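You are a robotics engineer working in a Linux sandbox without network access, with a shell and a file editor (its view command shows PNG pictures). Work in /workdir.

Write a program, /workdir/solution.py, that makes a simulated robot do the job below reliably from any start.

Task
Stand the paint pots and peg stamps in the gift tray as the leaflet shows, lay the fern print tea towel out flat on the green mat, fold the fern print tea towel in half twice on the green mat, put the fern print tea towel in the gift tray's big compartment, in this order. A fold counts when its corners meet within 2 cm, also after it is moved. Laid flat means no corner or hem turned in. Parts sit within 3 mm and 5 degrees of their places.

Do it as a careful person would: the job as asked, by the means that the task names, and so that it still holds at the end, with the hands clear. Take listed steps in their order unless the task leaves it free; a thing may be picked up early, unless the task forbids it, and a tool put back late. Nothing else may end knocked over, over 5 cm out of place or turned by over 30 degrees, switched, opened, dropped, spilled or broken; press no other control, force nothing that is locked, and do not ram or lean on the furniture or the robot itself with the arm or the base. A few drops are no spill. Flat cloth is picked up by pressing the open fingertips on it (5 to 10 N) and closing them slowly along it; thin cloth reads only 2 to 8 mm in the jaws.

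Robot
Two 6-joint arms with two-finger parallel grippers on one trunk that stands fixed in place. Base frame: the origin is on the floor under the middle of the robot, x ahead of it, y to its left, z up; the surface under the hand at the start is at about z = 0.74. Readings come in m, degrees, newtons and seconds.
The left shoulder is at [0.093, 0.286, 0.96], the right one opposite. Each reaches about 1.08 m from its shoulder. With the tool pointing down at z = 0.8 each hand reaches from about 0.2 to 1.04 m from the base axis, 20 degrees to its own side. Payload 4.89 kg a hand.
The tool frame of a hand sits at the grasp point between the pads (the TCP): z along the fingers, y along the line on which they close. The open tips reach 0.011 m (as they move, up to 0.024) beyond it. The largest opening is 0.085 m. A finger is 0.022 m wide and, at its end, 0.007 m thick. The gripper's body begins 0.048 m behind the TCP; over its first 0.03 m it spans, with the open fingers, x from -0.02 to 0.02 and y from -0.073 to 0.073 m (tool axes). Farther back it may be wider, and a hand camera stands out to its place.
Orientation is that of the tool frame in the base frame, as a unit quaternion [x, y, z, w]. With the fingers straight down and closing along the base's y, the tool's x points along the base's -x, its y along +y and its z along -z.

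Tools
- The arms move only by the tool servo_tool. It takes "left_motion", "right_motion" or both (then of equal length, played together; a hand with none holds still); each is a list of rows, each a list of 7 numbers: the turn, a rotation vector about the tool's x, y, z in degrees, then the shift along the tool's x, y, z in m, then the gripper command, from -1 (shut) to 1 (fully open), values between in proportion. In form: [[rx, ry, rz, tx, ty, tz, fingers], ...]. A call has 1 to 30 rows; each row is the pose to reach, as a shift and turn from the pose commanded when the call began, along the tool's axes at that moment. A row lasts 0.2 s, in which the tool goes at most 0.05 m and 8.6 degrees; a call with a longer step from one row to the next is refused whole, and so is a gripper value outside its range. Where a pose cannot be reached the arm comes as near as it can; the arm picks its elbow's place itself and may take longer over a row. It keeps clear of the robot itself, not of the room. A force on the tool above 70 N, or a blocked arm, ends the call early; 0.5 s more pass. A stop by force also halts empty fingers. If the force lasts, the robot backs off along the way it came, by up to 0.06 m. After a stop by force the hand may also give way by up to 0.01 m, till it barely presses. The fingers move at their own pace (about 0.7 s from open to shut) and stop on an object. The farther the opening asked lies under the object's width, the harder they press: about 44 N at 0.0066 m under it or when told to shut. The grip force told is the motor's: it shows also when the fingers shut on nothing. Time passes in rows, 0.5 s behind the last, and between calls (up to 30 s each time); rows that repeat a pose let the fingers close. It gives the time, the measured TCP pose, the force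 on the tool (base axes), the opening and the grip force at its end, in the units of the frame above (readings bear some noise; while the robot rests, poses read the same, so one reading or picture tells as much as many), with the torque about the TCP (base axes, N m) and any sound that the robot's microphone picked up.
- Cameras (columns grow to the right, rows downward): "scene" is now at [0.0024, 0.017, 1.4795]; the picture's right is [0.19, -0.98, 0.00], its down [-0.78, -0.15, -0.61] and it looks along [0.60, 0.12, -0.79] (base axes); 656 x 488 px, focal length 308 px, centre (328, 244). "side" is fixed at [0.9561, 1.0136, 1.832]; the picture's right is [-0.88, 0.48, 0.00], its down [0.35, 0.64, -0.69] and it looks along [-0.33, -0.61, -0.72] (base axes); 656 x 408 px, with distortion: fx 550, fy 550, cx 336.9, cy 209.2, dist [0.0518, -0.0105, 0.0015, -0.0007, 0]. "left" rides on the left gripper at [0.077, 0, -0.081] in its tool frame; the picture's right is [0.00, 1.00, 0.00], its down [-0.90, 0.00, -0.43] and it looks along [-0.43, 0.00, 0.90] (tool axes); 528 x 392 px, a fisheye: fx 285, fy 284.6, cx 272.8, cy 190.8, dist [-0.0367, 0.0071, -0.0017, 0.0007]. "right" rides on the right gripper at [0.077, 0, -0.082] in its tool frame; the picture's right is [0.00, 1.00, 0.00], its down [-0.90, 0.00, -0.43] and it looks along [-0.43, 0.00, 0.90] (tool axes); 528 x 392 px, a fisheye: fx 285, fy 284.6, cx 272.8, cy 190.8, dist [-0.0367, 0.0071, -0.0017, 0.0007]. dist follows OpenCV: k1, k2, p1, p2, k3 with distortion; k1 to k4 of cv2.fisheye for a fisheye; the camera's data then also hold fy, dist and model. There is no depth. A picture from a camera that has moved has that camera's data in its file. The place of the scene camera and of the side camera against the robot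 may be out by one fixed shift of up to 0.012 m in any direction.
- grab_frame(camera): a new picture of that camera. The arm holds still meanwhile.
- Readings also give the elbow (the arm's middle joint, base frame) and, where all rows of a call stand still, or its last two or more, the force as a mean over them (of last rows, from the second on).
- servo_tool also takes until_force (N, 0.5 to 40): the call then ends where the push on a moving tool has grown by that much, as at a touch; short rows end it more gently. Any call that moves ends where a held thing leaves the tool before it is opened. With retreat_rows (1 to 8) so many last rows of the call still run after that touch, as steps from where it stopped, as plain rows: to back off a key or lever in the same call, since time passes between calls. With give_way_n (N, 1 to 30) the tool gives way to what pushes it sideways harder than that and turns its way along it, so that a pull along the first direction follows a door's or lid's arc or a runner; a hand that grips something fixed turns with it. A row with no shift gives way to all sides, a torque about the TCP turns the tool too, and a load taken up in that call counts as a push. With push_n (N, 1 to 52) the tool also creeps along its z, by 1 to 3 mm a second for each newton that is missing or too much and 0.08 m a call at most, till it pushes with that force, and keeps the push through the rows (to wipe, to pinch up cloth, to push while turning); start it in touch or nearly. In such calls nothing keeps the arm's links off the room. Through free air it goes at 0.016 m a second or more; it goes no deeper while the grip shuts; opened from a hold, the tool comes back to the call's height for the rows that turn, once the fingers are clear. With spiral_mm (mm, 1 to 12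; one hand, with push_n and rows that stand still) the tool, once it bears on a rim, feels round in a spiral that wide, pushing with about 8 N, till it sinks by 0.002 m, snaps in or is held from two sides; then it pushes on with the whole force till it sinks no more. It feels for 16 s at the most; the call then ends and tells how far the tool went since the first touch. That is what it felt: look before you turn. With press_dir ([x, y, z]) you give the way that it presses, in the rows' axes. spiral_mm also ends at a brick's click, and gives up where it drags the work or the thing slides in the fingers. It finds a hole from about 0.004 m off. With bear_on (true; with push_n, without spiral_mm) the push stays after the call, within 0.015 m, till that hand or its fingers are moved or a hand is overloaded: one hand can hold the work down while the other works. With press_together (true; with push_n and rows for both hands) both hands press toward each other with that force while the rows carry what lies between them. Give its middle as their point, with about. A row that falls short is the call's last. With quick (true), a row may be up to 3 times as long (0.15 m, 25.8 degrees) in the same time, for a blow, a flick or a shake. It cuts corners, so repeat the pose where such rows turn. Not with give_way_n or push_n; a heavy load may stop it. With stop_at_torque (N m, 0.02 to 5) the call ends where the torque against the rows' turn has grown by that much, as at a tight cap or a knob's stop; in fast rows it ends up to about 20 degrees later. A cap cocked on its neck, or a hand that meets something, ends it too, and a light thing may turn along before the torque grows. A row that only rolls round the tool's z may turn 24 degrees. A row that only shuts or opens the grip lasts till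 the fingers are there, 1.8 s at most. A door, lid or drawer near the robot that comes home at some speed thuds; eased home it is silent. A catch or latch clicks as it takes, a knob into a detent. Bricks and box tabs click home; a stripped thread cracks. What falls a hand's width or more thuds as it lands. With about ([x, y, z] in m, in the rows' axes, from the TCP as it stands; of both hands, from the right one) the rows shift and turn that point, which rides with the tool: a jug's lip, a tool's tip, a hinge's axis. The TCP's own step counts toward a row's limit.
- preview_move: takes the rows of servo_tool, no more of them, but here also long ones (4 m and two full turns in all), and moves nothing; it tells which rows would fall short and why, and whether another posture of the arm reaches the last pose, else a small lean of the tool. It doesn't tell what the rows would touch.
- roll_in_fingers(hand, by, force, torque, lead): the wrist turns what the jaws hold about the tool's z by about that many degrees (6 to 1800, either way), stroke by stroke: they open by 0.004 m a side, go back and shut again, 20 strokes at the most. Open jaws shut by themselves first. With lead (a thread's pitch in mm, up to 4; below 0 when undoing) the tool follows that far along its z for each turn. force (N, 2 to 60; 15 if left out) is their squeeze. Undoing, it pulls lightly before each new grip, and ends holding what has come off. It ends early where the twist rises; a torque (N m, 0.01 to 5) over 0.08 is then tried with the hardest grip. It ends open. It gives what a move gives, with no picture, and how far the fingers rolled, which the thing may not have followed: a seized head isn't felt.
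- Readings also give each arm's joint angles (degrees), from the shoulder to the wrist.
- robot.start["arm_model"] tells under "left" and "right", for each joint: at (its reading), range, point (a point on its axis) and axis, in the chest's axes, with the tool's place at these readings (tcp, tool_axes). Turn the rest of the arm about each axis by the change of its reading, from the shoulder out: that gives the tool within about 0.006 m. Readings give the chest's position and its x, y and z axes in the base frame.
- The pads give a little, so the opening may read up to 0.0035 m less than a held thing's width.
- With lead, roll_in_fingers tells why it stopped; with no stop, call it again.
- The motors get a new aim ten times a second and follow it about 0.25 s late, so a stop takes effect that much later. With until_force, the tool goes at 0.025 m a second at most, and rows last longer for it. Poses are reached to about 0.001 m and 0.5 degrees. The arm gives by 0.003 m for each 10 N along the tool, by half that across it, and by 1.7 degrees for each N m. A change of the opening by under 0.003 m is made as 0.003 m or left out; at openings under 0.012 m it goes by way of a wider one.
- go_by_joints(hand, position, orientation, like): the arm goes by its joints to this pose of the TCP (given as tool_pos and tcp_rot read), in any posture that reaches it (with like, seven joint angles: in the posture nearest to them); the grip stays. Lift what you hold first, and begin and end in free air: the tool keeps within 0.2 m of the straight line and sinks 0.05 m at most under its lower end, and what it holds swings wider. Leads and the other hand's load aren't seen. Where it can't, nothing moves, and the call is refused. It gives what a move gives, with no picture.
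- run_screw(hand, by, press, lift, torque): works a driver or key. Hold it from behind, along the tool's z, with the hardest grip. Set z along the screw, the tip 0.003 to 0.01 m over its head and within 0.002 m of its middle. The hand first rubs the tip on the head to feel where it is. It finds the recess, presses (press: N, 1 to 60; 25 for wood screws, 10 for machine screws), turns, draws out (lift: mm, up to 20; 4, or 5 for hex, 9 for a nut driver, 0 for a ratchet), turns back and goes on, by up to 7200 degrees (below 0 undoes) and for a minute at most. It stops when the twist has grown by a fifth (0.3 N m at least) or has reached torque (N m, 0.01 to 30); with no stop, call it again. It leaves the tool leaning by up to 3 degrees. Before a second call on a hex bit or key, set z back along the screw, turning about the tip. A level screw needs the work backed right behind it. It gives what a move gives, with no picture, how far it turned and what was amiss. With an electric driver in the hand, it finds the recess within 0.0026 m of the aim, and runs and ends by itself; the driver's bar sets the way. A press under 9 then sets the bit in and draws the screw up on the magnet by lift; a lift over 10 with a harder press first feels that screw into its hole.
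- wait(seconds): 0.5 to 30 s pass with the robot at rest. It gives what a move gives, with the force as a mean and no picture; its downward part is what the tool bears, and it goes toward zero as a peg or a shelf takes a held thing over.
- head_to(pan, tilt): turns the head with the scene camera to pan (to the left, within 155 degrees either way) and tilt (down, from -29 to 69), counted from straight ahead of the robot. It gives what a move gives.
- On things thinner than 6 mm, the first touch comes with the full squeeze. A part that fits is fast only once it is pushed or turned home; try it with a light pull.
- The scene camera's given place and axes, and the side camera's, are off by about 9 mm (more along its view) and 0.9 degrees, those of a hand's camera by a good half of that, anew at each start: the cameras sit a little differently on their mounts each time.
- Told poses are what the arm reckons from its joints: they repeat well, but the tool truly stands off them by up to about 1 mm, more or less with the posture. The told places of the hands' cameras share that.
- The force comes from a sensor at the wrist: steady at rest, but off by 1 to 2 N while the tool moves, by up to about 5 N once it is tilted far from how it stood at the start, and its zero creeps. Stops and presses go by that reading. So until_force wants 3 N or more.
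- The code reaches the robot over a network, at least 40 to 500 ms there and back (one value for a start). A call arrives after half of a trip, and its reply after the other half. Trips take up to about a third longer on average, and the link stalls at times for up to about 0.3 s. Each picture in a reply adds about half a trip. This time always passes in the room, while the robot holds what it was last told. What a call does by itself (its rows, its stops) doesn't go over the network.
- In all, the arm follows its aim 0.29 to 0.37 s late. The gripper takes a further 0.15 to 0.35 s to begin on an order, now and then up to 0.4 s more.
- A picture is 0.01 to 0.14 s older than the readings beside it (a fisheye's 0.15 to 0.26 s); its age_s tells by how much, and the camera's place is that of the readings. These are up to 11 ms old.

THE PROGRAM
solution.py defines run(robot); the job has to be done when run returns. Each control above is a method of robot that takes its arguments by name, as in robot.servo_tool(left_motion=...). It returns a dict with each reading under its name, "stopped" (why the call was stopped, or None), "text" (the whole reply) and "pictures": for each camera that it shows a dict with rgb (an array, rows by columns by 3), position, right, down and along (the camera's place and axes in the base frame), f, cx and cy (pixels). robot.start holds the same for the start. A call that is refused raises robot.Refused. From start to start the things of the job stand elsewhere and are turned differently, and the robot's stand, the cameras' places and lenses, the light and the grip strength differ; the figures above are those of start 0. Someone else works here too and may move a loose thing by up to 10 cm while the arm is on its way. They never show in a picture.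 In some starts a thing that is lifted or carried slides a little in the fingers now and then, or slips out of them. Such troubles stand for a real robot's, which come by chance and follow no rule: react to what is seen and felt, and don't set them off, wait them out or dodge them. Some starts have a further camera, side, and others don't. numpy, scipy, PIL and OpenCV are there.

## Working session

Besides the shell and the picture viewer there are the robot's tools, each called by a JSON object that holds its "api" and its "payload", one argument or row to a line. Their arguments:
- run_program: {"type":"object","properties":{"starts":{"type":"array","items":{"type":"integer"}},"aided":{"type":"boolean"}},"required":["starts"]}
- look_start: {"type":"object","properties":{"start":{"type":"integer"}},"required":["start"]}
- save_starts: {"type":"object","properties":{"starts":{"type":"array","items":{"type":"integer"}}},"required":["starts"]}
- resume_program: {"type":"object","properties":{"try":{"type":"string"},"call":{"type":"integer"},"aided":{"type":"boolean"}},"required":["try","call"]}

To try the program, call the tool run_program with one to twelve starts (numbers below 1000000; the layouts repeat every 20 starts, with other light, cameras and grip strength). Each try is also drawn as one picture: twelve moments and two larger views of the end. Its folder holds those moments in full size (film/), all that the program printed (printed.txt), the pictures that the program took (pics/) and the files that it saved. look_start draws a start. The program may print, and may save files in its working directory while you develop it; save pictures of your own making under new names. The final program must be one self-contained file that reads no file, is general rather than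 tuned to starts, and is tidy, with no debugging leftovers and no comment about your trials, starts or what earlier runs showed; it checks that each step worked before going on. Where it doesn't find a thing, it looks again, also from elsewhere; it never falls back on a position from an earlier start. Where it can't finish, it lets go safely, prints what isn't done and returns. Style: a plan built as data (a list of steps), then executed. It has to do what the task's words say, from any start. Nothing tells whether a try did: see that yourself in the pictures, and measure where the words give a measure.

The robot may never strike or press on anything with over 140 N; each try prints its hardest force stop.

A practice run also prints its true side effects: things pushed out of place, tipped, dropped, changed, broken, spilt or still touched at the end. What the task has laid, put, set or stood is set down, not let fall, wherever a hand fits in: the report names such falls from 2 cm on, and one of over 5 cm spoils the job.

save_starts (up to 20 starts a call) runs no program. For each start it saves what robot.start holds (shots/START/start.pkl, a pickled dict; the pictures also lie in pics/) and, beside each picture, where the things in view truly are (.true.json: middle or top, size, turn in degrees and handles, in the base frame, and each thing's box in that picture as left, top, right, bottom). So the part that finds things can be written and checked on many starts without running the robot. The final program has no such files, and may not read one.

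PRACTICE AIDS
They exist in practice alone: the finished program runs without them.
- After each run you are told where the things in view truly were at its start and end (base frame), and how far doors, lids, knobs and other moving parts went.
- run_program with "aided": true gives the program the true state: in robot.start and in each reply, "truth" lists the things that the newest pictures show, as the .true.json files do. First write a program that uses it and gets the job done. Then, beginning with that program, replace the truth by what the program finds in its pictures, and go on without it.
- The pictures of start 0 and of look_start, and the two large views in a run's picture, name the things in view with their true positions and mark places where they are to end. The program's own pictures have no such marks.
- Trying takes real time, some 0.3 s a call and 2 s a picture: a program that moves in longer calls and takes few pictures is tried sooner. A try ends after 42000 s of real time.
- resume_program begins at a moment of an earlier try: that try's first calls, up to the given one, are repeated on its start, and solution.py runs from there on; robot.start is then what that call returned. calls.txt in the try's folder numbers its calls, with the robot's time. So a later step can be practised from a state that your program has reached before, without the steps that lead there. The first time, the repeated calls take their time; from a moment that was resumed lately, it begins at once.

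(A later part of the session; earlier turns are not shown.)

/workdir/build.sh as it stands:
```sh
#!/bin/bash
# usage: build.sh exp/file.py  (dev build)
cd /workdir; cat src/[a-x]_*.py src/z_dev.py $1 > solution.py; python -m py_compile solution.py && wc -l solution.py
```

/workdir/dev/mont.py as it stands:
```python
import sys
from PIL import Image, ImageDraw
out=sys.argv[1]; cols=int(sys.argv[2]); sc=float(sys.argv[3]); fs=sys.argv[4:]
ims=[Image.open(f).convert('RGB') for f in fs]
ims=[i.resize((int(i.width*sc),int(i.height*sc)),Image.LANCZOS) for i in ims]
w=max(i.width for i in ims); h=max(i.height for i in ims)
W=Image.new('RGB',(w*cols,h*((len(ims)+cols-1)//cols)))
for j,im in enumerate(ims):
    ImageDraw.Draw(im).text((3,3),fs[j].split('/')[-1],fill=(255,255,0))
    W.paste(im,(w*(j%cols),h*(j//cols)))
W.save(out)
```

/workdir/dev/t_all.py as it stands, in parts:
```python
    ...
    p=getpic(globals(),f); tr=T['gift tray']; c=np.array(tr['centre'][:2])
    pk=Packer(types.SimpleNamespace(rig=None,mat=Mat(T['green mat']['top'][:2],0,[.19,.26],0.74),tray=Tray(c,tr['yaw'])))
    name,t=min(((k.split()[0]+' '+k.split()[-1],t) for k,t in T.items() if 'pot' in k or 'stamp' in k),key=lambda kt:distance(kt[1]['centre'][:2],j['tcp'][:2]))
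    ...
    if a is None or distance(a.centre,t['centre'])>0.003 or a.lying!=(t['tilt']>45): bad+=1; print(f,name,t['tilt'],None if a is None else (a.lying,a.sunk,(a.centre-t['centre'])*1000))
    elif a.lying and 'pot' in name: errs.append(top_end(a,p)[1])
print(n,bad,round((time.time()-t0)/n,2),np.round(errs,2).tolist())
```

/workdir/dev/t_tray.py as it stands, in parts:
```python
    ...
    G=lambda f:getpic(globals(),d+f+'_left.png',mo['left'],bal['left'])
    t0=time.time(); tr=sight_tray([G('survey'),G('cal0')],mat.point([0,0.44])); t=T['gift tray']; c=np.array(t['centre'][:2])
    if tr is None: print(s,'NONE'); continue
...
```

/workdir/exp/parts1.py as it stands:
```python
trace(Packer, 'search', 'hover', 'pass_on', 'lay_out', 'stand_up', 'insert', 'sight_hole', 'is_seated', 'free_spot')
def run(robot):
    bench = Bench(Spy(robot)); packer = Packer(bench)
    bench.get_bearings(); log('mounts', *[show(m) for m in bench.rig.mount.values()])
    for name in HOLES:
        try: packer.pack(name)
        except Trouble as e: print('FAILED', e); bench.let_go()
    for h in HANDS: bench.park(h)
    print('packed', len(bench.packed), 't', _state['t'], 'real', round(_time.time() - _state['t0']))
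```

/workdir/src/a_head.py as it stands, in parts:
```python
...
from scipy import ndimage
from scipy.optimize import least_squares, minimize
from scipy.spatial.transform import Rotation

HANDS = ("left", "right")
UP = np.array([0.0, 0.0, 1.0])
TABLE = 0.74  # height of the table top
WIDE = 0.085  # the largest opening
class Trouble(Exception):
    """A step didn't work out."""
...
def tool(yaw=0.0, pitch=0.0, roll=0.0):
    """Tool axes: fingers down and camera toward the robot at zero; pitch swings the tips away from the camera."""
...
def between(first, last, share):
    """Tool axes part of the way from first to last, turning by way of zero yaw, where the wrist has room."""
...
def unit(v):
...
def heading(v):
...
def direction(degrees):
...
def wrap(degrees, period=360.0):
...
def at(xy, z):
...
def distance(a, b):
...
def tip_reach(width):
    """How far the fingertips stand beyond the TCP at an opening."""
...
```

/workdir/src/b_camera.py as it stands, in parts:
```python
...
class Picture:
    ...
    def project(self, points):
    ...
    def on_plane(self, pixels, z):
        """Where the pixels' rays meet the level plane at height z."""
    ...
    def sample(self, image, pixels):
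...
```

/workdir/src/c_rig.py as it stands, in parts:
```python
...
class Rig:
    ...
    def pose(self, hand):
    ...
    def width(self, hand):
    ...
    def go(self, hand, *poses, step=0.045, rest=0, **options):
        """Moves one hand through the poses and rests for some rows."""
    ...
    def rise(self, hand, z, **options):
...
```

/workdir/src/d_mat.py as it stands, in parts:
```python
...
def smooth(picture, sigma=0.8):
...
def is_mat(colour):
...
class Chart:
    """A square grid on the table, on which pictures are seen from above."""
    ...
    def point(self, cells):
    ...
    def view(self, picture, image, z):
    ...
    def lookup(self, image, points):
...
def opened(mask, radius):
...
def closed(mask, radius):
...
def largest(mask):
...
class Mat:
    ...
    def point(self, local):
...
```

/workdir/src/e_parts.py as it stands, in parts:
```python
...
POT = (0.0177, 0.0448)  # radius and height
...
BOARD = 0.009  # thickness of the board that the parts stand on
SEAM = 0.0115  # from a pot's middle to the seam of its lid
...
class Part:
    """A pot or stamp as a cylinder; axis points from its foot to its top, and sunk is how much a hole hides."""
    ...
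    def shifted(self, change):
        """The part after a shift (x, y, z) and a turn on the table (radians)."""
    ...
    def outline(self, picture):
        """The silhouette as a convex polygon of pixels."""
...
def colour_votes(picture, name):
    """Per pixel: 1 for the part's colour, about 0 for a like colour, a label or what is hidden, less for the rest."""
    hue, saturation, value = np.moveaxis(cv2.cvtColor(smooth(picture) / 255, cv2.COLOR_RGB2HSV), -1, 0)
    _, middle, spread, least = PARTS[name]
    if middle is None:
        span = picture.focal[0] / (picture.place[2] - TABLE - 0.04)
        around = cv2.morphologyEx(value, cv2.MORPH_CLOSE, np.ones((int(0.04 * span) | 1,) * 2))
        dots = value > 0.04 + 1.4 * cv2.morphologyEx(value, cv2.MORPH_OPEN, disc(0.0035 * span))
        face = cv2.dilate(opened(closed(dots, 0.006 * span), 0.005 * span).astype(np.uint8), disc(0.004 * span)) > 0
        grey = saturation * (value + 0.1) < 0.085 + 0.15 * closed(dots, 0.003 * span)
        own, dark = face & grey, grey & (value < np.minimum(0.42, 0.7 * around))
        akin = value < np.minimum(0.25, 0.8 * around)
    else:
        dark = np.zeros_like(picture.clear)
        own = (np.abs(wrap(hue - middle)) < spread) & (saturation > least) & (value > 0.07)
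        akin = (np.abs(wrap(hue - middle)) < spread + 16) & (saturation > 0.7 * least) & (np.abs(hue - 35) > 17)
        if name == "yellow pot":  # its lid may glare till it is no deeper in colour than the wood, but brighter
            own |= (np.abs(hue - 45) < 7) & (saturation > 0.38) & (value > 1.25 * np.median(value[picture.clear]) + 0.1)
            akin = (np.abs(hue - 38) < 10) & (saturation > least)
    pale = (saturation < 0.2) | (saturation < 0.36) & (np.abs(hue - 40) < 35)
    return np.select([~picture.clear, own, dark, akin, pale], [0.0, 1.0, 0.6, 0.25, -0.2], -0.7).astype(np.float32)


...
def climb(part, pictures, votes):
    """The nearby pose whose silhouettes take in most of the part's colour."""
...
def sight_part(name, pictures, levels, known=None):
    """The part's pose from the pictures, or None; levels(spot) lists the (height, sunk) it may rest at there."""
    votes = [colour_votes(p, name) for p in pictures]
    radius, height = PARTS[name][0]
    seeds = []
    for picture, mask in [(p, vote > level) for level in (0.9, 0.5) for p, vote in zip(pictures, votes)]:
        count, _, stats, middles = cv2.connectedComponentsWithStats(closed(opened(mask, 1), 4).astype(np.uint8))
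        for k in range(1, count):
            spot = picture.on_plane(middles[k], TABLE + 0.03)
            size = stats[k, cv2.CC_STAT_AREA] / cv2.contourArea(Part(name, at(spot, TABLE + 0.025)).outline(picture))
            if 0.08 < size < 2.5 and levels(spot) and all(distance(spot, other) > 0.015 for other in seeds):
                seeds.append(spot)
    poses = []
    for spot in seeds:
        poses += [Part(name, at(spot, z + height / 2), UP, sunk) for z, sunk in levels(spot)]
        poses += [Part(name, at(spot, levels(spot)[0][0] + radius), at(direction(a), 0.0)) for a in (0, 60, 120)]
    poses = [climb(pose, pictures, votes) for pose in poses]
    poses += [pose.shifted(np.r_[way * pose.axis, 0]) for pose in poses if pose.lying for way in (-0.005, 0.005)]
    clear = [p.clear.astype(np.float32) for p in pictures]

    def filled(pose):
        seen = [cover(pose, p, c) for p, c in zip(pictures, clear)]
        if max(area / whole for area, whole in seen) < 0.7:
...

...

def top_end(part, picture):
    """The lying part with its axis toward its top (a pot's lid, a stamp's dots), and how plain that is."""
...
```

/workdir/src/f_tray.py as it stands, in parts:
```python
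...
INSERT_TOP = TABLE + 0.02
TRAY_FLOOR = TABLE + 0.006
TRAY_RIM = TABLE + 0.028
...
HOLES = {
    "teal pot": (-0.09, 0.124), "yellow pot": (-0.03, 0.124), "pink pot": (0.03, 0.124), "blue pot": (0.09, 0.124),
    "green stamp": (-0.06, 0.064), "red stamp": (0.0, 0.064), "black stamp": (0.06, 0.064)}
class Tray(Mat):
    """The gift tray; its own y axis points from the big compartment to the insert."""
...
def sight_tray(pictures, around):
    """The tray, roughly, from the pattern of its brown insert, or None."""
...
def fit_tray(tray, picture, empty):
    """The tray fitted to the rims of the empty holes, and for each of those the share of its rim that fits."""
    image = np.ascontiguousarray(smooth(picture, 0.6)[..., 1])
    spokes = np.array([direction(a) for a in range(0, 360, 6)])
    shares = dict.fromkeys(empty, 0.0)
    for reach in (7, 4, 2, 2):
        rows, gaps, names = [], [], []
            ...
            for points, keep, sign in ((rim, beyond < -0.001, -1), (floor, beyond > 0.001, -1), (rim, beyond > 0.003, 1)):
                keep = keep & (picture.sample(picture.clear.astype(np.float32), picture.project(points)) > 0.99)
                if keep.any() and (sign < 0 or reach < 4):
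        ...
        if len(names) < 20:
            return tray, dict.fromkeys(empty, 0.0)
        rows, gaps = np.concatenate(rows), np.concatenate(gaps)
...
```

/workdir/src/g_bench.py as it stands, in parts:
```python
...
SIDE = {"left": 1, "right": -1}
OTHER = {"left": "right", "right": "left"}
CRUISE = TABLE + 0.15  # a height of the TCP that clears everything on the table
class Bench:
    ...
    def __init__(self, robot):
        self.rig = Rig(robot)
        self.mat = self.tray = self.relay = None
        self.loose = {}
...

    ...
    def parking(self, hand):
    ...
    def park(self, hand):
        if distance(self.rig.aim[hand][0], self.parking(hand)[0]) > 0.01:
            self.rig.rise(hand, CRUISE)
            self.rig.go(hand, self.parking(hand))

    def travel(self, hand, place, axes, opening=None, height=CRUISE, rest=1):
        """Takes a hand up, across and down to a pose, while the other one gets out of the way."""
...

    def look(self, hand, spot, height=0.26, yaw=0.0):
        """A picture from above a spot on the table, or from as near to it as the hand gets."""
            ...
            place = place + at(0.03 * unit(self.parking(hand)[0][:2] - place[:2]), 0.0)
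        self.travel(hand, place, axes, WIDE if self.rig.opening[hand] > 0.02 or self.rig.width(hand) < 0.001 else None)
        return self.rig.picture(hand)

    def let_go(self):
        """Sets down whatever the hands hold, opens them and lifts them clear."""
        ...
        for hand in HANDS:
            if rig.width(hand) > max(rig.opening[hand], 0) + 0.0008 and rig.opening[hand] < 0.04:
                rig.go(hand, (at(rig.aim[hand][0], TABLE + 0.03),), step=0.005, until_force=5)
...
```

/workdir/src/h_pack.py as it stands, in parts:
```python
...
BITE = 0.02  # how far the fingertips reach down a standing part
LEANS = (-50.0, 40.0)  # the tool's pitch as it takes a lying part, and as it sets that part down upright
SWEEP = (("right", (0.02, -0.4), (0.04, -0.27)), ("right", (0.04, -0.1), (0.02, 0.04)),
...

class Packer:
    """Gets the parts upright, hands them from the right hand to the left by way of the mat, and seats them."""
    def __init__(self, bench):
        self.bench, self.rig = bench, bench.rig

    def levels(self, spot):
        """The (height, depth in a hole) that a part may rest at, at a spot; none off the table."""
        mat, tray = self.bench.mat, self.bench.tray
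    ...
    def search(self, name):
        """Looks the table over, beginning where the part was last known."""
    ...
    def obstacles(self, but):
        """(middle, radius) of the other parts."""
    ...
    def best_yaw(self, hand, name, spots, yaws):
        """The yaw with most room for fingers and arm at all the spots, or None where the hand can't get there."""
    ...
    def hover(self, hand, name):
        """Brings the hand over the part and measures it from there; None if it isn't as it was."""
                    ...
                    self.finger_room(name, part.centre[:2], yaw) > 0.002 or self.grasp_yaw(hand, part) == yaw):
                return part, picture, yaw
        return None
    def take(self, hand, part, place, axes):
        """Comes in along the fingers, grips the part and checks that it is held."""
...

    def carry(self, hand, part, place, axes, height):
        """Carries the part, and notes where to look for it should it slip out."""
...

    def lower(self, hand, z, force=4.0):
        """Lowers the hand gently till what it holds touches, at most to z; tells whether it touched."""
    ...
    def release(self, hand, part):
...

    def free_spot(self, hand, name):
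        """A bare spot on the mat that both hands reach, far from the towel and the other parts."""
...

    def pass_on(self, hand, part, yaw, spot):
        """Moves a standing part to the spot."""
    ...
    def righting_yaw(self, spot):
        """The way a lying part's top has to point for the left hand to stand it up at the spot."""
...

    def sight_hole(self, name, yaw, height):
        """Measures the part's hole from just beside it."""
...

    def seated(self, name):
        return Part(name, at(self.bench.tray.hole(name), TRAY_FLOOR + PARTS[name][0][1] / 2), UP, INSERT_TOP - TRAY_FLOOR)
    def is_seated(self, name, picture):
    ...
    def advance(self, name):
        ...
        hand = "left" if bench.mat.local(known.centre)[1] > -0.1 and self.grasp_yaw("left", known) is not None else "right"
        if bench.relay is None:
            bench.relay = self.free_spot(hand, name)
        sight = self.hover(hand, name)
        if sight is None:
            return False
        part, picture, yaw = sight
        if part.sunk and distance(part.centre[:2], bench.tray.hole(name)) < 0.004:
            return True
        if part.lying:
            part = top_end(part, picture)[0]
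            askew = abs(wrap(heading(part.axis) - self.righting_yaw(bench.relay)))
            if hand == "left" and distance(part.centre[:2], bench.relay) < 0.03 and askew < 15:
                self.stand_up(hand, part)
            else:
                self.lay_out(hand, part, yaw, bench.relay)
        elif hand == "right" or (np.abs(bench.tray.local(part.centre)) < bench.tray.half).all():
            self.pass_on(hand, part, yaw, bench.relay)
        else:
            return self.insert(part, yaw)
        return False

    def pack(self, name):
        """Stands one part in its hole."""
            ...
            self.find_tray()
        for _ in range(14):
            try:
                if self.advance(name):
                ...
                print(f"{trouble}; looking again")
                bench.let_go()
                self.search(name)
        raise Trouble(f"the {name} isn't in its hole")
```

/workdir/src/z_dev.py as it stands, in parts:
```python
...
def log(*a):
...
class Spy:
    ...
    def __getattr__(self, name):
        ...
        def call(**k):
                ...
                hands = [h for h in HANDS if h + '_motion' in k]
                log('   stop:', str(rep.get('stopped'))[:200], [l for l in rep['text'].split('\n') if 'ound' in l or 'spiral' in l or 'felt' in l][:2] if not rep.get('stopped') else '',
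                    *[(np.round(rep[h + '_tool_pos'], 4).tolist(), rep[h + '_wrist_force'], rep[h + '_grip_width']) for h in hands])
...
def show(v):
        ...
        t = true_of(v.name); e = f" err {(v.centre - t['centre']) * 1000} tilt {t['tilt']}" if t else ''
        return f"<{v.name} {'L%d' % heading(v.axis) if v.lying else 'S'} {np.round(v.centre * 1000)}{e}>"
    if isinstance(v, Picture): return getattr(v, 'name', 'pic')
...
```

View /workdir/dev/m.png

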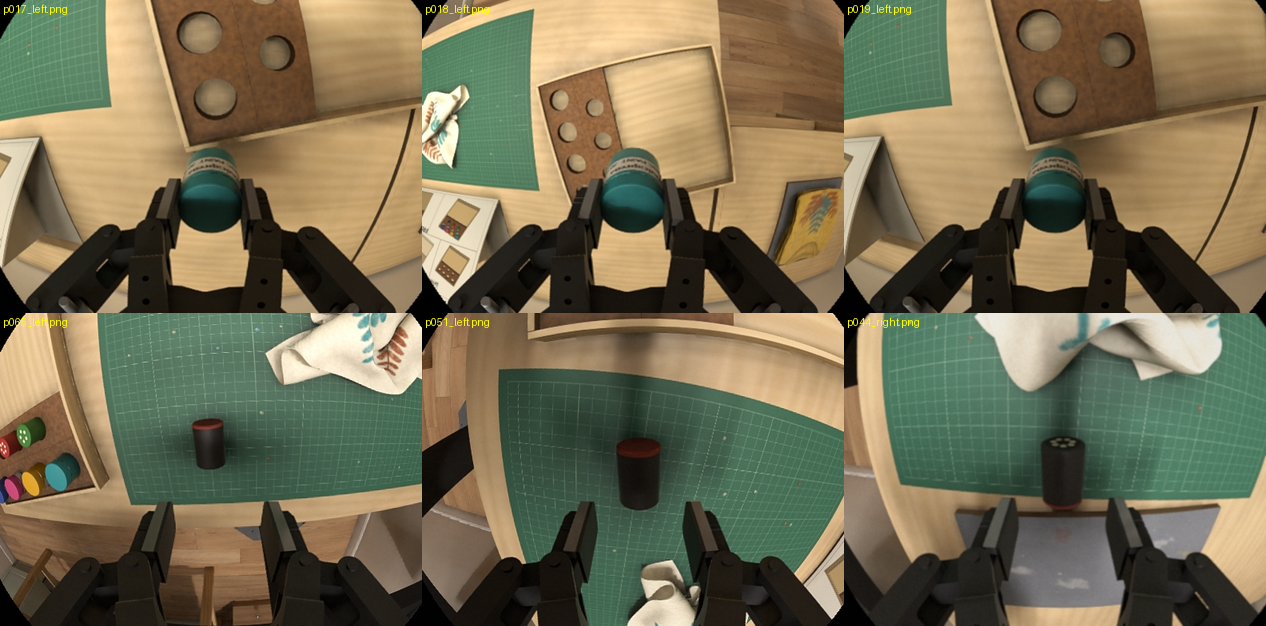

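```bash
cd /workdir; python - <<'E'
p='/workdir/src/e_parts.py'; s=open(p).read()
a=s.index("def top_end(")
s=s[:a]+'''def shows_dots(part, picture):
    """Whether the end of a stamp that faces the camera is the one with the white dots."""
    end = part.axis * np.sign(part.axis @ (picture.place - part.centre))
    points = part.centre + end * part.height / 2 + np.array([0.005, 0.0075, 0.01])[:, None, None] * part.spokes()
    white = picture.sample(smooth(picture, 0.5), picture.project(points)).min(-1) + 10
    return np.percentile(white, 92) > 1.4 * np.percentile(white, 20)


def top_end(part, picture):
    """The part with its axis toward its top: a pot's lid or a stamp's dots."""
    if part.name.endswith("stamp"):
        way = np.sign(part.axis @ (picture.place - part.centre)) * (1 if shows_dots(part, picture) else -1)
    elif part.lying:
        spokes = part.spokes()
        spokes = spokes[spokes @ unit(picture.place - part.centre) > 0.45]
        steps = np.arange(-0.018, 0.0181, 0.00025)
        points = part.centre + part.radius * spokes[:, None] + steps[:, None] * part.axis
        profile = np.median(np.log(picture.sample(smooth(picture, 0.5), picture.project(points)).max(-1) + 5), axis=0)
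        dip = ndimage.grey_closing(profile, size=13) - profile
        way = max((1, -1), key=lambda end: dip[np.abs(steps - end * SEAM) < 0.0018].max())
    else:
        way = 1
    return Part(part.name, part.centre, way * part.axis, part.sunk)


'''
open(p,'w').write(s)

p='/workdir/src/a_head.py'; s=open(p).read()
s=s.replace("from scipy.optimize import least_squares, minimize\n","from scipy.optimize import least_squares\nfrom scipy.sparse import coo_matrix, csgraph\n")
open(p,'w').write(s)

p='/workdir/src/h_pack.py'; s=open(p).read()
s=s.replace('''LEANS = (-50.0, 40.0)  # the tool's pitch as it takes a lying part, and as it sets that part down upright''','''LEANS = (-50.0, 40.0)  # the tool's pitch before and after it turns a part over by a right angle
SKIM = 0.012  # how far a carried part clears what is under it''')
s=s.replace('''class Packer:''','''def cheapest_path(chart, cost, start, goal):
    """The cheapest way over a chart, as a smooth line of closely spaced points."""
    cells = np.arange(cost.size).reshape(cost.shape)
    pairs = [(cells[:, :-1], cells[:, 1:], 1.0), (cells[:-1], cells[1:], 1.0),
             (cells[:-1, :-1], cells[1:, 1:], 1.414), (cells[:-1, 1:], cells[1:, :-1], 1.414)]
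    first, second = (np.concatenate([pair[k].ravel() for pair in pairs]) for k in (0, 1))
    lengths = np.concatenate([np.full(pair[0].size, pair[2]) for pair in pairs])
    graph = coo_matrix((lengths * (cost.flat[first] + cost.flat[second]), (first, second)), (cost.size,) * 2)
    following = csgraph.dijkstra(graph, False, chart.lookup(cells, goal), return_predecessors=True)[1]
    path = [chart.lookup(cells, start)]
    while following[path[-1]] >= 0:
        path.append(following[path[-1]])
    points = np.r_[[start] * 6, chart.points.reshape(-1, 2)[path[1:-1]], [goal] * 6]
    return ndimage.gaussian_filter1d(points, 1.3, axis=0, mode="nearest")


class Packer:''')
s=s.replace('''        self.bench, self.rig = bench, bench.rig

''','''        self.bench, self.rig = bench, bench.rig
        self.chart = self.covered = self.relay = None

''',1)
a=s.index("    def carry("); b=s.index("    def lower(")
s=s[:a]+'''    def heights(self, name):
        """Per cell of the chart, how high a carried part has to be to clear what is there."""
        bench, points = self.bench, self.chart.points
        heights = np.where(bench.mat.local(points)[..., 1] < 0.04 - bench.mat.half[1], BOARD, 0.0)
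        heights[(np.abs(bench.tray.local(points)) < bench.tray.half + 0.04).all(-1)] = TRAY_RIM - TABLE
        for middle, radius in self.obstacles(name):
            heights[np.linalg.norm(points - middle, axis=-1) < radius + 0.036] = BOARD + POT[1]
        heights[ndimage.distance_transform_edt(~self.covered) * self.chart.cell < 0.03] = 0.075
        return heights

    def carry(self, hand, part, goal, axes, foot):
        """Carries the part low round what is in the way; foot is the TCP's height with the part on the table."""
        rig, (start, start_axes) = self.rig, self.rig.aim[hand]
        heights = self.heights(part.name)
        brink = np.maximum(np.abs(self.bench.mat.local(self.chart.points)[..., 0]) - 0.13, 0)
        path = cheapest_path(self.chart, 1 + 100 * heights + 1500 * brink ** 2, start[:2], goal)
        levels = ndimage.maximum_filter1d(self.chart.lookup(heights, path), 5)
        steps = np.r_[0, np.cumsum(np.linalg.norm(np.diff(path, axis=0), axis=1))]
        levels = (levels - 1.2 * np.abs(steps[:, None] - steps)).max(1) + foot + SKIM
        picks = np.searchsorted(steps, np.linspace(0, steps[-1], 2 + int(steps[-1] / 0.025))[1:-1]).tolist() + [-1]
        poses = [(at(path[k], levels[k]), between(start_axes, axes, (n + 1) / len(picks))) for n, k in enumerate(picks)]
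        self.bench.make_way(hand, goal)
        self.still_held(hand, part, rig.go(hand, (at(start, max(levels[0], start[2] + SKIM)),), *poses, rest=1))

    def still_held(self, hand, part, stopped):
        """Checks the hold after a move, and notes where to look for the part."""
        self.bench.loose[part.name] = Part(part.name, at(self.rig.pose(hand)[0], TABLE + part.height / 2))
        if stopped or self.rig.width(hand) < 2 * part.radius - 0.003:
            raise Trouble(f"the {part.name} didn't get there")

'''+s[b:]
a=s.index("    def free_spot("); b=s.index("    def pass_on(")
s=s[:a]+'''    def survey(self, name):
        """Maps what the towel covers, and keeps a bare spot on the mat where the hands pass parts on."""
        bench = self.bench
        chart = self.chart = Chart(bench.mat.centre, np.array([0.25, 0.75]), 0.008)
        local = bench.mat.local(chart.points)
        on_mat = (np.abs(local) < bench.mat.half - 0.01).all(-1)
        picture = bench.look("left", bench.mat.point([0.05, 0.04]), 0.34)
        seen = chart.view(picture, picture.clear.astype(np.float32), TABLE) > 0.99
        covered = on_mat & seen & ~is_mat(chart.view(picture, smooth(picture, 1.5), TABLE))
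        self.covered = closed(largest(opened(covered, 1)), 3)
        room = ndimage.distance_transform_edt(~self.covered & (seen | ~on_mat)) * chart.cell
        for middle, radius in self.obstacles(name):
            room = np.minimum(room, np.linalg.norm(chart.points - middle, axis=-1) - radius)
        if self.relay is not None and chart.lookup(room, self.relay) > 0.07:
            return
        merit = np.minimum(room, 0.11) - 0.15 * np.linalg.norm(local - [-0.08, 0.12], axis=-1)
        merit[(np.abs(local) > bench.mat.half - [0.08, 0.11]).any(-1)] = -1
        for index in np.argsort(-merit.ravel())[:1000:5]:
            self.relay = chart.points.reshape(-1, 2)[index]
            if all(self.rig.room(h, at(self.relay, CRUISE), tool()) > 12 for h in HANDS):
                return
        raise Trouble("there is no free spot on the mat")

'''+s[b:]
a=s.index("    def pass_on("); b=s.index("    def sight_hole(")
s=s[:a]+'''    def righting_yaw(self):
        """The way a part has to lie at the relay spot for the left hand to turn it over."""
        def merit(yaw):
            poses = [(at(self.relay, z), tool(yaw, pitch)) for pitch in LEANS for z in (TABLE + 0.03, TABLE + 0.1)]
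            return min([22] + [self.rig.room("left", place - 0.06 * axes[:, 2], axes) for place, axes in poses]) - 0.1 * yaw

        return max((0, 15, 30, 45, 60), key=merit)

    def pick_up(self, hand, part, yaw):
        """Takes a part from above; gives the TCP's height with the part's underside on the table."""
        foot = TABLE + tip_reach(2 * part.radius) + (0.0115 if part.lying else part.height - BITE)
        yaw += wrap(heading(part.axis) - yaw, 180) * part.lying
        self.take(hand, part, at(part.centre, foot + part.centre[2] - part.rise - TABLE), tool(yaw))
        return foot

    def pass_on(self, hand, part, yaw):
        """Moves a part to the relay spot; a lying one is laid ready to be turned over."""
        foot = self.pick_up(hand, part, yaw)
        yaw = self.righting_yaw() if part.lying else yaw
        self.carry(hand, part, self.relay, tool(yaw), foot)
        self.lower(hand, foot - 0.006)
        self.release(hand, part)
        self.bench.loose[part.name] = Part(part.name, at(self.relay, TABLE + part.rise), at(direction(yaw), 0.0) if part.lying else UP)

    def turn_over(self, part):
        """Takes a part aslant and turns it by a right angle: a lying one upright, an upturned one on its side."""
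        rig, yaw = self.rig, self.righting_yaw()
        yaw += wrap(heading(part.axis) - yaw, 180) * part.lying
        first, last = (tool(yaw, pitch) for pitch in LEANS[::-1 if part.axis[:2] @ direction(yaw) < -0.5 else 1])
        turning = last @ first.T
        toward_hand = -unit(at(first[:, 2], 0.0))
        offset = 0.011 * toward_hand + 0.008 * UP if part.lying else 0.008 * toward_hand + 0.011 * UP
        after = Part(part.name, at(part.centre, TABLE), turning @ part.axis)
        place = after.centre + after.rise * UP + turning @ offset
        rig.go("left", (part.centre + offset - 0.075 * first[:, 2] + 0.02 * UP, first))
        self.take("left", part, part.centre + offset, first)
        stopped = rig.go("left", (part.centre + offset + 0.022 * UP,), (place + 0.016 * UP, last), rest=1)
        self.still_held("left", part, stopped)
        self.lower("left", place[2] - 0.006)
        self.release("left", part)
        rig.rise("left", TABLE + 0.11)
        self.bench.loose[part.name] = after.shifted([0, 0, after.rise, 0])

'''+s[b:]
a=s.index("    def sight_hole("); b=s.index("    def seated(")
s=s[:a]+'''    def sight_hole(self, part, yaw, foot):
        """Carries the part to just beside its hole, and measures the hole from there."""
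        bench, rig, name = self.bench, self.rig, part.name
        for _ in range(4):
            self.carry("left", part, bench.tray.hole(name) + 0.038 * direction(yaw), tool(yaw), foot)
            tray, shares = fit_tray(bench.tray, rig.picture("left"), [n for n in HOLES if n not in bench.packed])
            if shares.get(name, 0) > 0.35 and np.median(list(shares.values())) > 0.2:
                moved, bench.tray = distance(tray.hole(name), bench.tray.hole(name)), tray
                if moved < 0.008:
                    return tray.hole(name)
            else:
                self.still_held("left", part, bench.travel("left", at(bench.tray.centre + [0.08, 0], TABLE + 0.24), tool()))
                bench.tray = sight_tray([rig.picture("left")], bench.tray.centre) or bench.tray
        raise Trouble(f"the {name}'s hole isn't to be seen")

    def insert(self, part, yaw):
        """Takes a standing part with the left hand and seats it in its hole; tells whether it sits there."""
        bench, rig, name = self.bench, self.rig, part.name
        foot = self.pick_up("left", part, yaw)
        yaw = self.best_yaw("left", name, [bench.tray.hole(name)], [yaw] + list(range(-90, 91, 15))) or 0
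        hole = self.sight_hole(part, yaw, foot)
        seat = foot + TRAY_FLOOR - TABLE
        stopped = rig.go("left", (at(hole, rig.aim["left"][0][2]),), (at(hole, seat + 0.026),), step=0.02, rest=1)
        self.still_held("left", part, stopped)
        self.lower("left", seat - 0.005)
        if rig.pose("left")[0][2] > seat + 0.006:
            rig.go("left", (None,), rest=2, push_n=10, spiral_mm=4)
        self.release("left", part)
        bench.loose[name] = self.seated(name)
        rig.go("left", (at(hole + 0.015 * direction(yaw), TRAY_FLOOR + part.height + 0.06),), rest=1)
        return self.is_seated(name, rig.picture("left"))

'''+s[b:]
a=s.index("        if bench.relay is None:"); b=s.index("    def pack(")
s=s[:a]+'''        sight = self.hover(hand, name)
        if sight is None:
            return False
        part, yaw = sight
        upright = part.axis[2] > 0.5
        if upright and part.sunk and distance(part.centre[:2], bench.tray.hole(name)) < 0.004:
            return True
        if hand == "left" and upright and not (np.abs(bench.tray.local(part.centre)) < bench.tray.half).all():
            return self.insert(part, yaw)
        askew = part.lying and abs(wrap(heading(part.axis) - self.righting_yaw(), 180)) > 15
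        if hand == "left" and distance(part.centre[:2], self.relay) < 0.03 and not askew:
            self.turn_over(part)
        else:
            self.pass_on(hand, part, yaw)
        return False

'''+s[b:]
s=s.replace("return part, picture, yaw","return top_end(part, picture), yaw")
s=s.replace('''        for _ in range(14):
            try:''','''        self.survey(name)
        for _ in range(20):
            try:''')
s=s.replace('''                bench.let_go()
                self.search(name)''','''                bench.let_go()
                self.survey(name)
                self.search(name)''')
open(p,'w').write(s)

p='/workdir/src/f_tray.py'; s=open(p).read()
s=s.replace('''    shares = dict.fromkeys(empty, 0.0)
''','''    clear = picture.clear.astype(np.float32)
    empty = [n for n in empty if picture.sample(clear, picture.project(at(tray.hole(n) + 0.015 * spokes, INSERT_TOP))).mean() > 0.8]
    shares = {}
''').replace("picture.sample(picture.clear.astype(np.float32), picture.project(points))","picture.sample(clear, picture.project(points))")
s=s.replace("return tray, dict.fromkeys(empty, 0.0)","return tray, {}").replace("and for each of those the share","and for each one in view the share")
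open(p,'w').write(s)

p='/workdir/src/g_bench.py'; s=open(p).read()
s=s.replace("self.mat = self.tray = self.relay = None","self.mat = self.tray = None")
a=s.index("    def travel("); b=s.index("    def look(")
s=s[:a]+'''    def make_way(self, hand, spot):
        """Parks the other hand if it is near where this one is going."""
        if SIDE[hand] * (spot[1] - self.rig.aim[OTHER[hand]][0][1]) < 0.4:
            self.park(OTHER[hand])

    def travel(self, hand, place, axes, opening=None):
        """Takes a hand up, across and down to a pose."""
        self.make_way(hand, place)
        start, legs = self.rig.aim[hand][0], []
        if distance(start[:2], place[:2]) > 0.04:
            legs += [(at(start, CRUISE),)] * int(start[2] < CRUISE - 0.002)
            legs += [(at(place, CRUISE), axes, opening)] * int(place[2] < CRUISE - 0.002)
        return self.rig.go(hand, *legs, (place, axes, opening), rest=1)

'''+s[b:]
s=s.replace('''        if distance(self.rig.aim[hand][0], self.parking(hand)[0]) > 0.01:
            self.rig.rise(hand, CRUISE)
            self.rig.go(hand, self.parking(hand))
''','''        place = self.rig.aim[hand][0]
        if distance(place, self.parking(hand)[0]) > 0.01 and self.rig.go(hand, (at(place, max(place[2], CRUISE)),), self.parking(hand)):
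            self.rig.go(hand, self.parking(hand))
''')
s=s.replace('''            rig.rise(hand, CRUISE)
            self.park(hand)
''','''            rig.rise(hand, CRUISE)
''')
s=s.replace("self.travel(hand, place, axes, WIDE if self.rig.opening[hand] > 0.02 or self.rig.width(hand) < 0.001 else None)","self.travel(hand, place, axes, WIDE)")
s=s.replace("if rig.width(hand) > max(rig.opening[hand], 0) + 0.0008 and rig.opening[hand] < 0.04:","if rig.width(hand) > rig.opening[hand] + 0.001 and rig.opening[hand] < 0.04:")
open(p,'w').write(s)
p='/workdir/exp/parts1.py'; s=open(p).read()
s=s.replace("'lay_out', 'stand_up', ","'turn_over', ").replace("'free_spot'","'survey'")
open(p,'w').write(s)
p='/workdir/src/z_dev.py'; s=open(p).read()
s=s.replace("{'L%d' % heading(v.axis) if v.lying else 'S'}","{'L%d' % heading(v.axis) if v.lying else 'S' if v.axis[2] > 0 else 'UPSIDE'}")
s=s.replace("str(rep.get('stopped'))[:200]","str(rep.get('stopped')).split('; the commanded')[0].replace('the force on the tool changed by as much as was asked', 'touch')[:300]")
open(p,'w').write(s)
p='/workdir/dev/t_all.py'; s=open(p).read()
s=s.replace("    elif a.lying and 'pot' in name: errs.append(top_end(a,p)[1])","    elif 'stamp' in name and (a.lying or not shows_dots(a,p)): print(f,name,a.lying,shows_dots(a,p))")
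open(p,'w').write(s)
E
python dev/t_all.py runs/015_start{0,2,3,5,7,9} | cut -c1-150; ./build.sh exp/parts1.py
```

```text
runs/015_start0/p044_right.png black stamp True True
runs/015_start0/p047_left.png black stamp 94 None
runs/015_start0/p048_left.png black stamp True False
runs/015_start2/p038_left.png green stamp 0 None
runs/015_start2/p051_left.png black stamp True False
runs/015_start2/p052_left.png black stamp True True
runs/015_start2/p053_left.png black stamp True False
runs/015_start2/p054_left.png black stamp True True
runs/015_start2/p055_left.png black stamp True False
runs/015_start2/p056_left.png black stamp 90 None
runs/015_start3/p053_left.png red stamp 0 None
runs/015_start7/p020_right.png pink pot 0 None
runs/015_start7/p031_left.png green stamp 0 None
172 6 0.12 []
1231 solution.py
```

```bash
cd /workdir; i=0; for a in "2/p038_left green stamp" "3/p053_left red stamp" "7/p020_right pink pot" "0/p047_left black stamp"; do set -- $a; python dev/t_one.py runs/015_start$1.png "$2 $3" | tr '\n' ';'; echo; i=$((i+1)); cp dev/m.png dev/m$i.png; done; python dev/mont.py dev/m.png 2 0.7 dev/m[1-4].png
```

```text
False [ 3.1  0.9 -5.1] 0.53 0.48;False [1.5 1.3 3.9] 0.44 0.32;True [ 17.6  -2.1 -12.4] 0.42 0.14;True [ 13.9  -0.3 -12.4] 0.37 0.0;True [ 12.7   7.4 -12.4] 0.36 0.19;
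False [ 1.3  2.  -5.1] 0.74 0.54;False [-2.3 -1.2  3.9] 0.65 0.39;True [  7.3   9.6 -12.4] 0.44 0.34;True [  7.1   9.7 -12.4] 0.43 0.3;True [  7.9   8.6 -12.4] 0.44 0.29;
False [ 7.  -0.9 -8.6] 0.67 0.3;False [ 0.  -0.5  0.4] 0.62 0.79;True [ 22.3   0.3 -13.3] 0.65 0.25;True [ 21.9  -3.6 -13.3] 0.74 0.31;True [ 20.2  -3.4 -13.3] 0.74 0.3;
False [-1.  -1.3  5.9] 0.33 0.36;False [-5.  -5.8 14.9] 0.25 0.3;True [ 0.6  0.6 -1.4] 0.23 0.71;True [ 0.6  0.6 -1.4] 0.23 0.79;True [ 9.6 -1.3 -1.4] 0.36 0.26;
```

View /workdir/dev/m.png

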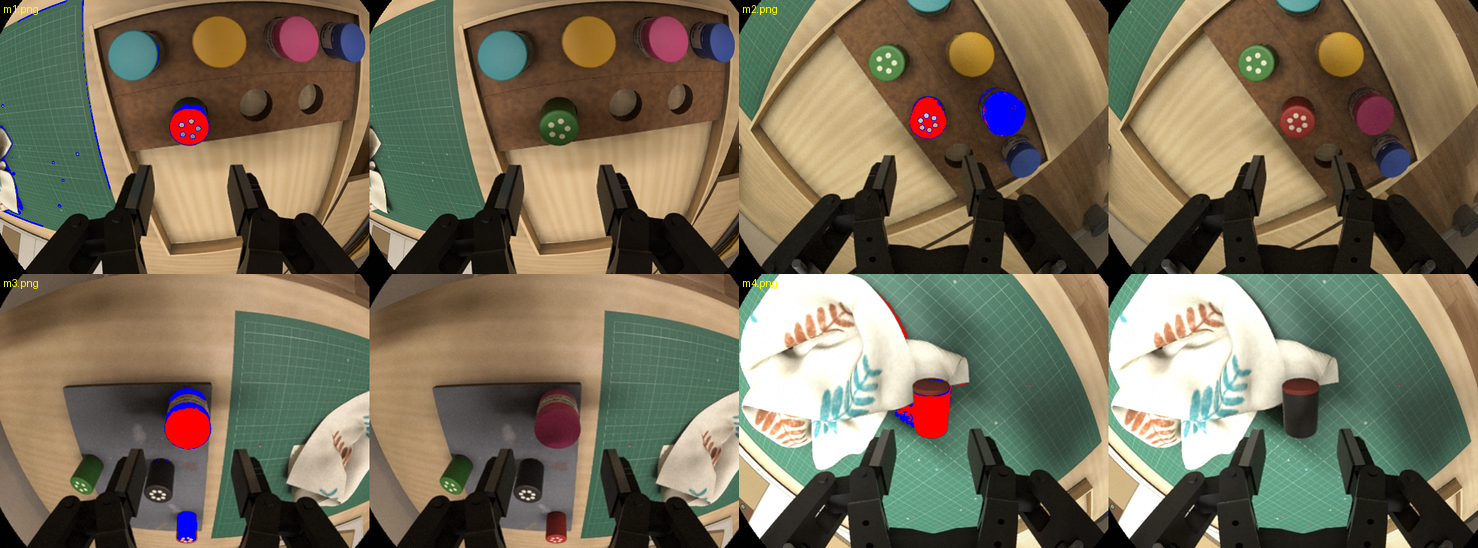

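```bash
cd /workdir; python - <<'E'
p='/workdir/src/e_parts.py'; s=open(p).read()
a=s.index("    seeds = []\n    for picture, mask"); b=s.index("    poses = [climb(")
s=s[:a]+'''    seeds, poses = [], []
    for picture, mask in [(p, vote > level) for level in (0.9, 0.7, 0.5) for p, vote in zip(pictures, votes)]:
        count, _, stats, middles = cv2.connectedComponentsWithStats(closed(opened(mask, 1), 4).astype(np.uint8))
        for k in range(1, count):
            spot = picture.on_plane(middles[k], TABLE + 0.025)
            size = stats[k, cv2.CC_STAT_AREA] / cv2.contourArea(Part(name, at(spot, TABLE + 0.025)).outline(picture))
            if 0.08 < size < 2.5 and levels(spot) and all(distance(spot, other) > 0.012 for other in seeds):
                seeds.append(spot)
                poses += [Part(name, at(picture.on_plane(middles[k], z + share * height), z + height / 2), UP, sunk)
                          for z, sunk in levels(spot) for share in (0.5, 1.0)]
                poses += [Part(name, at(spot, levels(spot)[0][0] + radius), at(direction(a), 0.0)) for a in (0, 60, 120)]
'''+s[b:]
s=s.replace("    poses = [climb(pose, pictures, votes) for pose in poses]\n","    poses = [climb(pose, pictures, votes) for pose in poses] + [pose for pose in poses if not pose.lying]\n")
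s=s.replace("own, dark = face & grey, grey & (value < np.minimum(0.42, 0.7 * around))","own, dark = face & grey, grey * (value < 0.42) * (1 - value / around)")
s=s.replace("dark = np.zeros_like(picture.clear)","dark = np.zeros_like(value)")
s=s.replace("np.select([~picture.clear, own, dark, akin, pale], [0.0, 1.0, 0.6, 0.25, -0.2], -0.7)","np.select([~picture.clear, own, dark > 0.5, dark > 0.3, akin, pale], [0.0, 1.0, 0.8, 0.6, 0.25, -0.2], -0.7)")
s=s.replace("(1 - value / around)","(1 - value / (around + 0.001))")
open(p,'w').write(s)
p='/workdir/dev/t_all.py'; s=open(p).read()
s=s.replace("tray=Tray(c,tr['yaw'])","tray=Tray(c,heading(c-np.array(T[\"gift tray's big compartment\"]['top'][:2]))-90)")
s=s.replace("(a.lying or not shows_dots(a,p))","(not a.lying and not shows_dots(a,p))")
open(p,'w').write(s)
E
python dev/t_all.py runs/015_start{0,2,3,5,7,9} | cut -c1-150; ./build.sh exp/parts1.py
```

```text
runs/015_start0/p047_left.png black stamp 94 None
runs/015_start7/p041_left.png black stamp 0 (np.False_, 0.014000000000000012, array([ 3.8, -0.6,  0.9]))
172 2 0.15 []
1230 solution.py
```

{"api": "run_program", "payload": {
  "starts": [2,9,6,10],
  "aided": true
}}

```text
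start 2: the program ran to its end; ended at 404 s after 212 calls; force stops 0; side effects: none; picture: runs/016_start2/film.png
truly, at the start (base frame, m): gift tray middle [0.713, 0.503, 0.754], turned 99.0 degrees; teal fabric paint pot middle [0.766, -0.251, 0.771], turned -86.0 degrees; yellow fabric paint pot middle [0.865, -0.352, 0.771], turned -64.0 degrees; pink fabric paint pot middle [0.57, -0.189, 0.758], turned -134.0 degrees; blue fabric paint pot middle [0.799, -0.337, 0.771], turned -36.0 degrees; green peg stamp middle [0.711, -0.335, 0.771], turned 94.0 degrees; red peg stamp middle [0.831, -0.246, 0.771], turned 134.0 degrees; black peg stamp middle [0.716, -0.273, 0.771], turned 118.0 degrees; fern print tea towel middle [0.766, 0.024, 0.76], its own corners [[0.873, 0.07, 0.748], [0.808, -0.019, 0.741], [0.696, -0.062, 0.741], [0.703, 0.159, 0.741]], 24% lying open; green mat top [0.725, 0.07, 0.74], turned -90.0 degrees; gift tray's big compartment top [0.772, 0.512, 0.745], turned 99.0 degrees; small parts board middle [0.739, -0.293, 0.744], turned -86.0 degrees
truly, at the end (base frame, m): gift tray middle [0.713, 0.503, 0.754], turned 99.0 degrees; teal fabric paint pot middle [0.604, 0.395, 0.767], turned -73.0 degrees; yellow fabric paint pot middle [0.596, 0.455, 0.767], turned -109.0 degrees; pink fabric paint pot middle [0.587, 0.514, 0.767], turned 161.0 degrees; blue fabric paint pot middle [0.578, 0.572, 0.767], turned -80.0 degrees; green peg stamp middle [0.66, 0.434, 0.767], turned 95.0 degrees; red peg stamp middle [0.651, 0.492, 0.767], turned 104.0 degrees; black peg stamp middle [0.642, 0.552, 0.767], turned 87.0 degrees; fern print tea towel middle [0.766, 0.024, 0.76], its own corners [[0.873, 0.07, 0.748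], [0.808, -0.019, 0.741], [0.696, -0.062, 0.741], [0.703, 0.159, 0.741]], 24% lying open; green mat top [0.725, 0.07, 0.74], turned -90.0 degrees; gift tray's big compartment top [0.773, 0.512, 0.745], turned 99.0 degrees; small parts board middle [0.74, -0.293, 0.744], turned -86.0 degrees
packed 7 t 403.7 real 445

start 9: the program ran to its end; ended at 486 s after 245 calls; force stops 0; side effects: none; picture: runs/016_start9/film.png
truly, at the start (base frame, m): gift tray middle [0.792, 0.438, 0.754], turned -167.0 degrees; teal fabric paint pot middle [0.762, -0.37, 0.771], turned -98.0 degrees; yellow fabric paint pot middle [0.628, -0.432, 0.771], turned -98.0 degrees; pink fabric paint pot middle [0.652, -0.273, 0.758], turned 174.0 degrees; blue fabric paint pot middle [0.816, -0.458, 0.771], turned -98.0 degrees; green peg stamp middle [0.742, -0.459, 0.771], turned 49.0 degrees; red peg stamp middle [0.827, -0.378, 0.771], turned 122.0 degrees; black peg stamp middle [0.701, -0.361, 0.771], turned 162.0 degrees; fern print tea towel middle [0.766, -0.076, 0.76], its own corners [[0.873, -0.03, 0.748], [0.808, -0.119, 0.741], [0.696, -0.162, 0.741], [0.703, 0.059, 0.741]], 24% lying open; green mat top [0.725, -0.03, 0.74], turned -90.0 degrees; gift tray's big compartment top [0.779, 0.497, 0.745], turned -167.0 degrees
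truly, at the end (base frame, m): gift tray middle [0.794, 0.452, 0.754], turned -171.0 degrees; teal fabric paint pot middle [0.903, 0.342, 0.767], turned -101.0 degrees; yellow fabric paint pot middle [0.843, 0.334, 0.767], turned -101.0 degrees; pink fabric paint pot middle [0.783, 0.326, 0.767], turned 132.0 degrees; blue fabric paint pot middle [0.724, 0.317, 0.767], turned -100.0 degrees; green peg stamp middle [0.864, 0.399, 0.767], turned 33.0 degrees; red peg stamp middle [0.805, 0.389, 0.767], turned 106.0 degrees; black peg stamp middle [0.745, 0.381, 0.767], turned 145.0 degrees; fern print tea towel middle [0.766, -0.076, 0.76], its own corners [[0.873, -0.03, 0.748], [0.808, -0.119, 0.741], [0.696, -0.162, 0.741], [0.703, 0.059, 0.741]], 24% lying open; green mat top [0.725, -0.03, 0.74], turned -90.0 degrees; gift tray's big compartment top [0.785, 0.511, 0.745], turned -171.0 degrees; small parts board middle [0.727, -0.405, 0.744], turned -98.0 degrees
packed 7 t 485.9 real 563

start 6: the program ran to its end; ended at 727 s after 387 calls; force stops 0; side effects: none; picture: runs/016_start6/film.png
truly, at the start (base frame, m): gift tray middle [0.829, 0.452, 0.754], turned -99.0 degrees; teal fabric paint pot middle [0.787, -0.298, 0.771], turned -89.0 degrees; yellow fabric paint pot middle [0.723, -0.286, 0.771], turned -81.0 degrees; pink fabric paint pot middle [0.607, -0.313, 0.758], turned 93.0 degrees; blue fabric paint pot middle [0.88, -0.38, 0.771], turned -90.0 degrees; green peg stamp middle [0.817, -0.364, 0.771], turned 75.0 degrees; red peg stamp middle [0.88, -0.3, 0.771], turned 130.0 degrees; black peg stamp middle [0.765, -0.36, 0.771], turned -113.0 degrees; fern print tea towel middle [0.816, -0.026, 0.76], its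 own corners [[0.923, 0.02, 0.748], [0.858, -0.069, 0.741], [0.746, -0.112, 0.741], [0.753, 0.109, 0.741]], 24% lying open; green mat top [0.775, 0.02, 0.74], turned -90.0 degrees; gift tray's big compartment top [0.77, 0.462, 0.745], turned -99.0 degrees; small parts board middle [0.785, -0.34, 0.744], turned -90.0 degrees
truly, at the end (base frame, m): gift tray middle [0.832, 0.455, 0.754], turned -99.0 degrees; teal fabric paint pot middle [0.966, 0.528, 0.771], turned -99.0 degrees; yellow fabric paint pot middle [0.974, 0.487, 0.782], turned -23.0 degrees; pink fabric paint pot middle [0.95, 0.406, 0.767], turned 129.0 degrees; blue fabric paint pot middle [0.941, 0.347, 0.767], turned -50.0 degrees; green peg stamp middle [0.904, 0.505, 0.767], turned 75.0 degrees; red peg stamp middle [0.895, 0.446, 0.767], turned 160.0 degrees; black peg stamp middle [0.887, 0.386, 0.767], turned -87.0 degrees; fern print tea towel middle [0.816, -0.026, 0.76], its own corners [[0.923, 0.02, 0.748], [0.858, -0.069, 0.741], [0.746, -0.112, 0.741], [0.753, 0.109, 0.741]], 24% lying open; green mat top [0.775, 0.02, 0.74], turned -90.0 degrees; gift tray's big compartment top [0.772, 0.464, 0.745], turned -99.0 degrees; small parts board middle [0.785, -0.34, 0.744], turned -90.0 degrees
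the teal pot didn't get there; looking again
the teal pot didn't get there; looking again
the teal pot didn't get there; looking again
the fingers missed the teal pot; looking again
the fingers missed the teal pot; looking again
the fingers missed the teal pot; looking again
the fingers missed the teal pot; looking again
the fingers missed the teal pot; looking again
the fingers missed the teal pot; looking again
the fingers missed the teal pot; looking again
the fingers missed the teal pot; looking again
FAILED the teal pot isn't in its hole
the yellow pot didn't get there; looking again
the yellow pot didn't get there; looking again
FAILED the yellow pot isn't in its hole
the pink pot didn't get there; looking again
packed 5 t 726.6 real 739

start 10: the program ran to its end; ended at 551 s after 243 calls; force stops 0; side effects: none; picture: runs/016_start10/film.png
truly, at the start (base frame, m): gift tray middle [0.739, 0.5, 0.754], turned 75.0 degrees; teal fabric paint pot middle [0.663, -0.291, 0.771], turned -103.0 degrees; yellow fabric paint pot middle [0.514, -0.197, 0.758], turned -167.0 degrees; pink fabric paint pot middle [0.456, -0.307, 0.758], turned 104.0 degrees; blue fabric paint pot middle [0.722, -0.367, 0.771], turned -60.0 degrees; green peg stamp middle [0.61, -0.352, 0.771], turned 98.0 degrees; red peg stamp middle [0.729, -0.295, 0.771], turned -90.0 degrees; black peg stamp middle [0.6, -0.272, 0.771], turned 178.0 degrees; fern print tea towel middle [0.666, 0.024, 0.76], its own corners [[0.773, 0.07, 0.748], [0.708, -0.019, 0.741], [0.596, -0.062, 0.741], [0.603, 0.159, 0.741]], 24% lying open; green mat top [0.625, 0.07, 0.74], turned -90.0 degrees; gift tray's big compartment top [0.797, 0.485, 0.745], turned 75.0 degrees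; small parts board middle [0.637, -0.308, 0.744], turned -82.0 degrees
truly, at the end (base frame, m): gift tray middle [0.736, 0.494, 0.754], turned 76.0 degrees; teal fabric paint pot middle [0.594, 0.437, 0.767], turned -102.0 degrees; yellow fabric paint pot middle [0.608, 0.495, 0.767], turned -19.0 degrees; pink fabric paint pot middle [0.622, 0.553, 0.767], turned 142.0 degrees; blue fabric paint pot middle [0.637, 0.611, 0.767], turned 2.0 degrees; green peg stamp middle [0.66, 0.451, 0.767], turned 98.0 degrees; red peg stamp middle [0.674, 0.51, 0.767], turned -45.0 degrees; black peg stamp middle [0.687, 0.568, 0.767], turned -138.0 degrees; fern print tea towel middle [0.666, 0.024, 0.76], its own corners [[0.773, 0.07, 0.748], [0.708, -0.019, 0.741], [0.596, -0.062, 0.741], [0.603, 0.159, 0.741]], 24% lying open; green mat top [0.625, 0.07, 0.74], turned -90.0 degrees; gift tray's big compartment top [0.794, 0.479, 0.745], turned 76.0 degrees; small parts board middle [0.637, -0.308, 0.744], turned -82.0 degrees
packed 7 t 550.4 real 585
```

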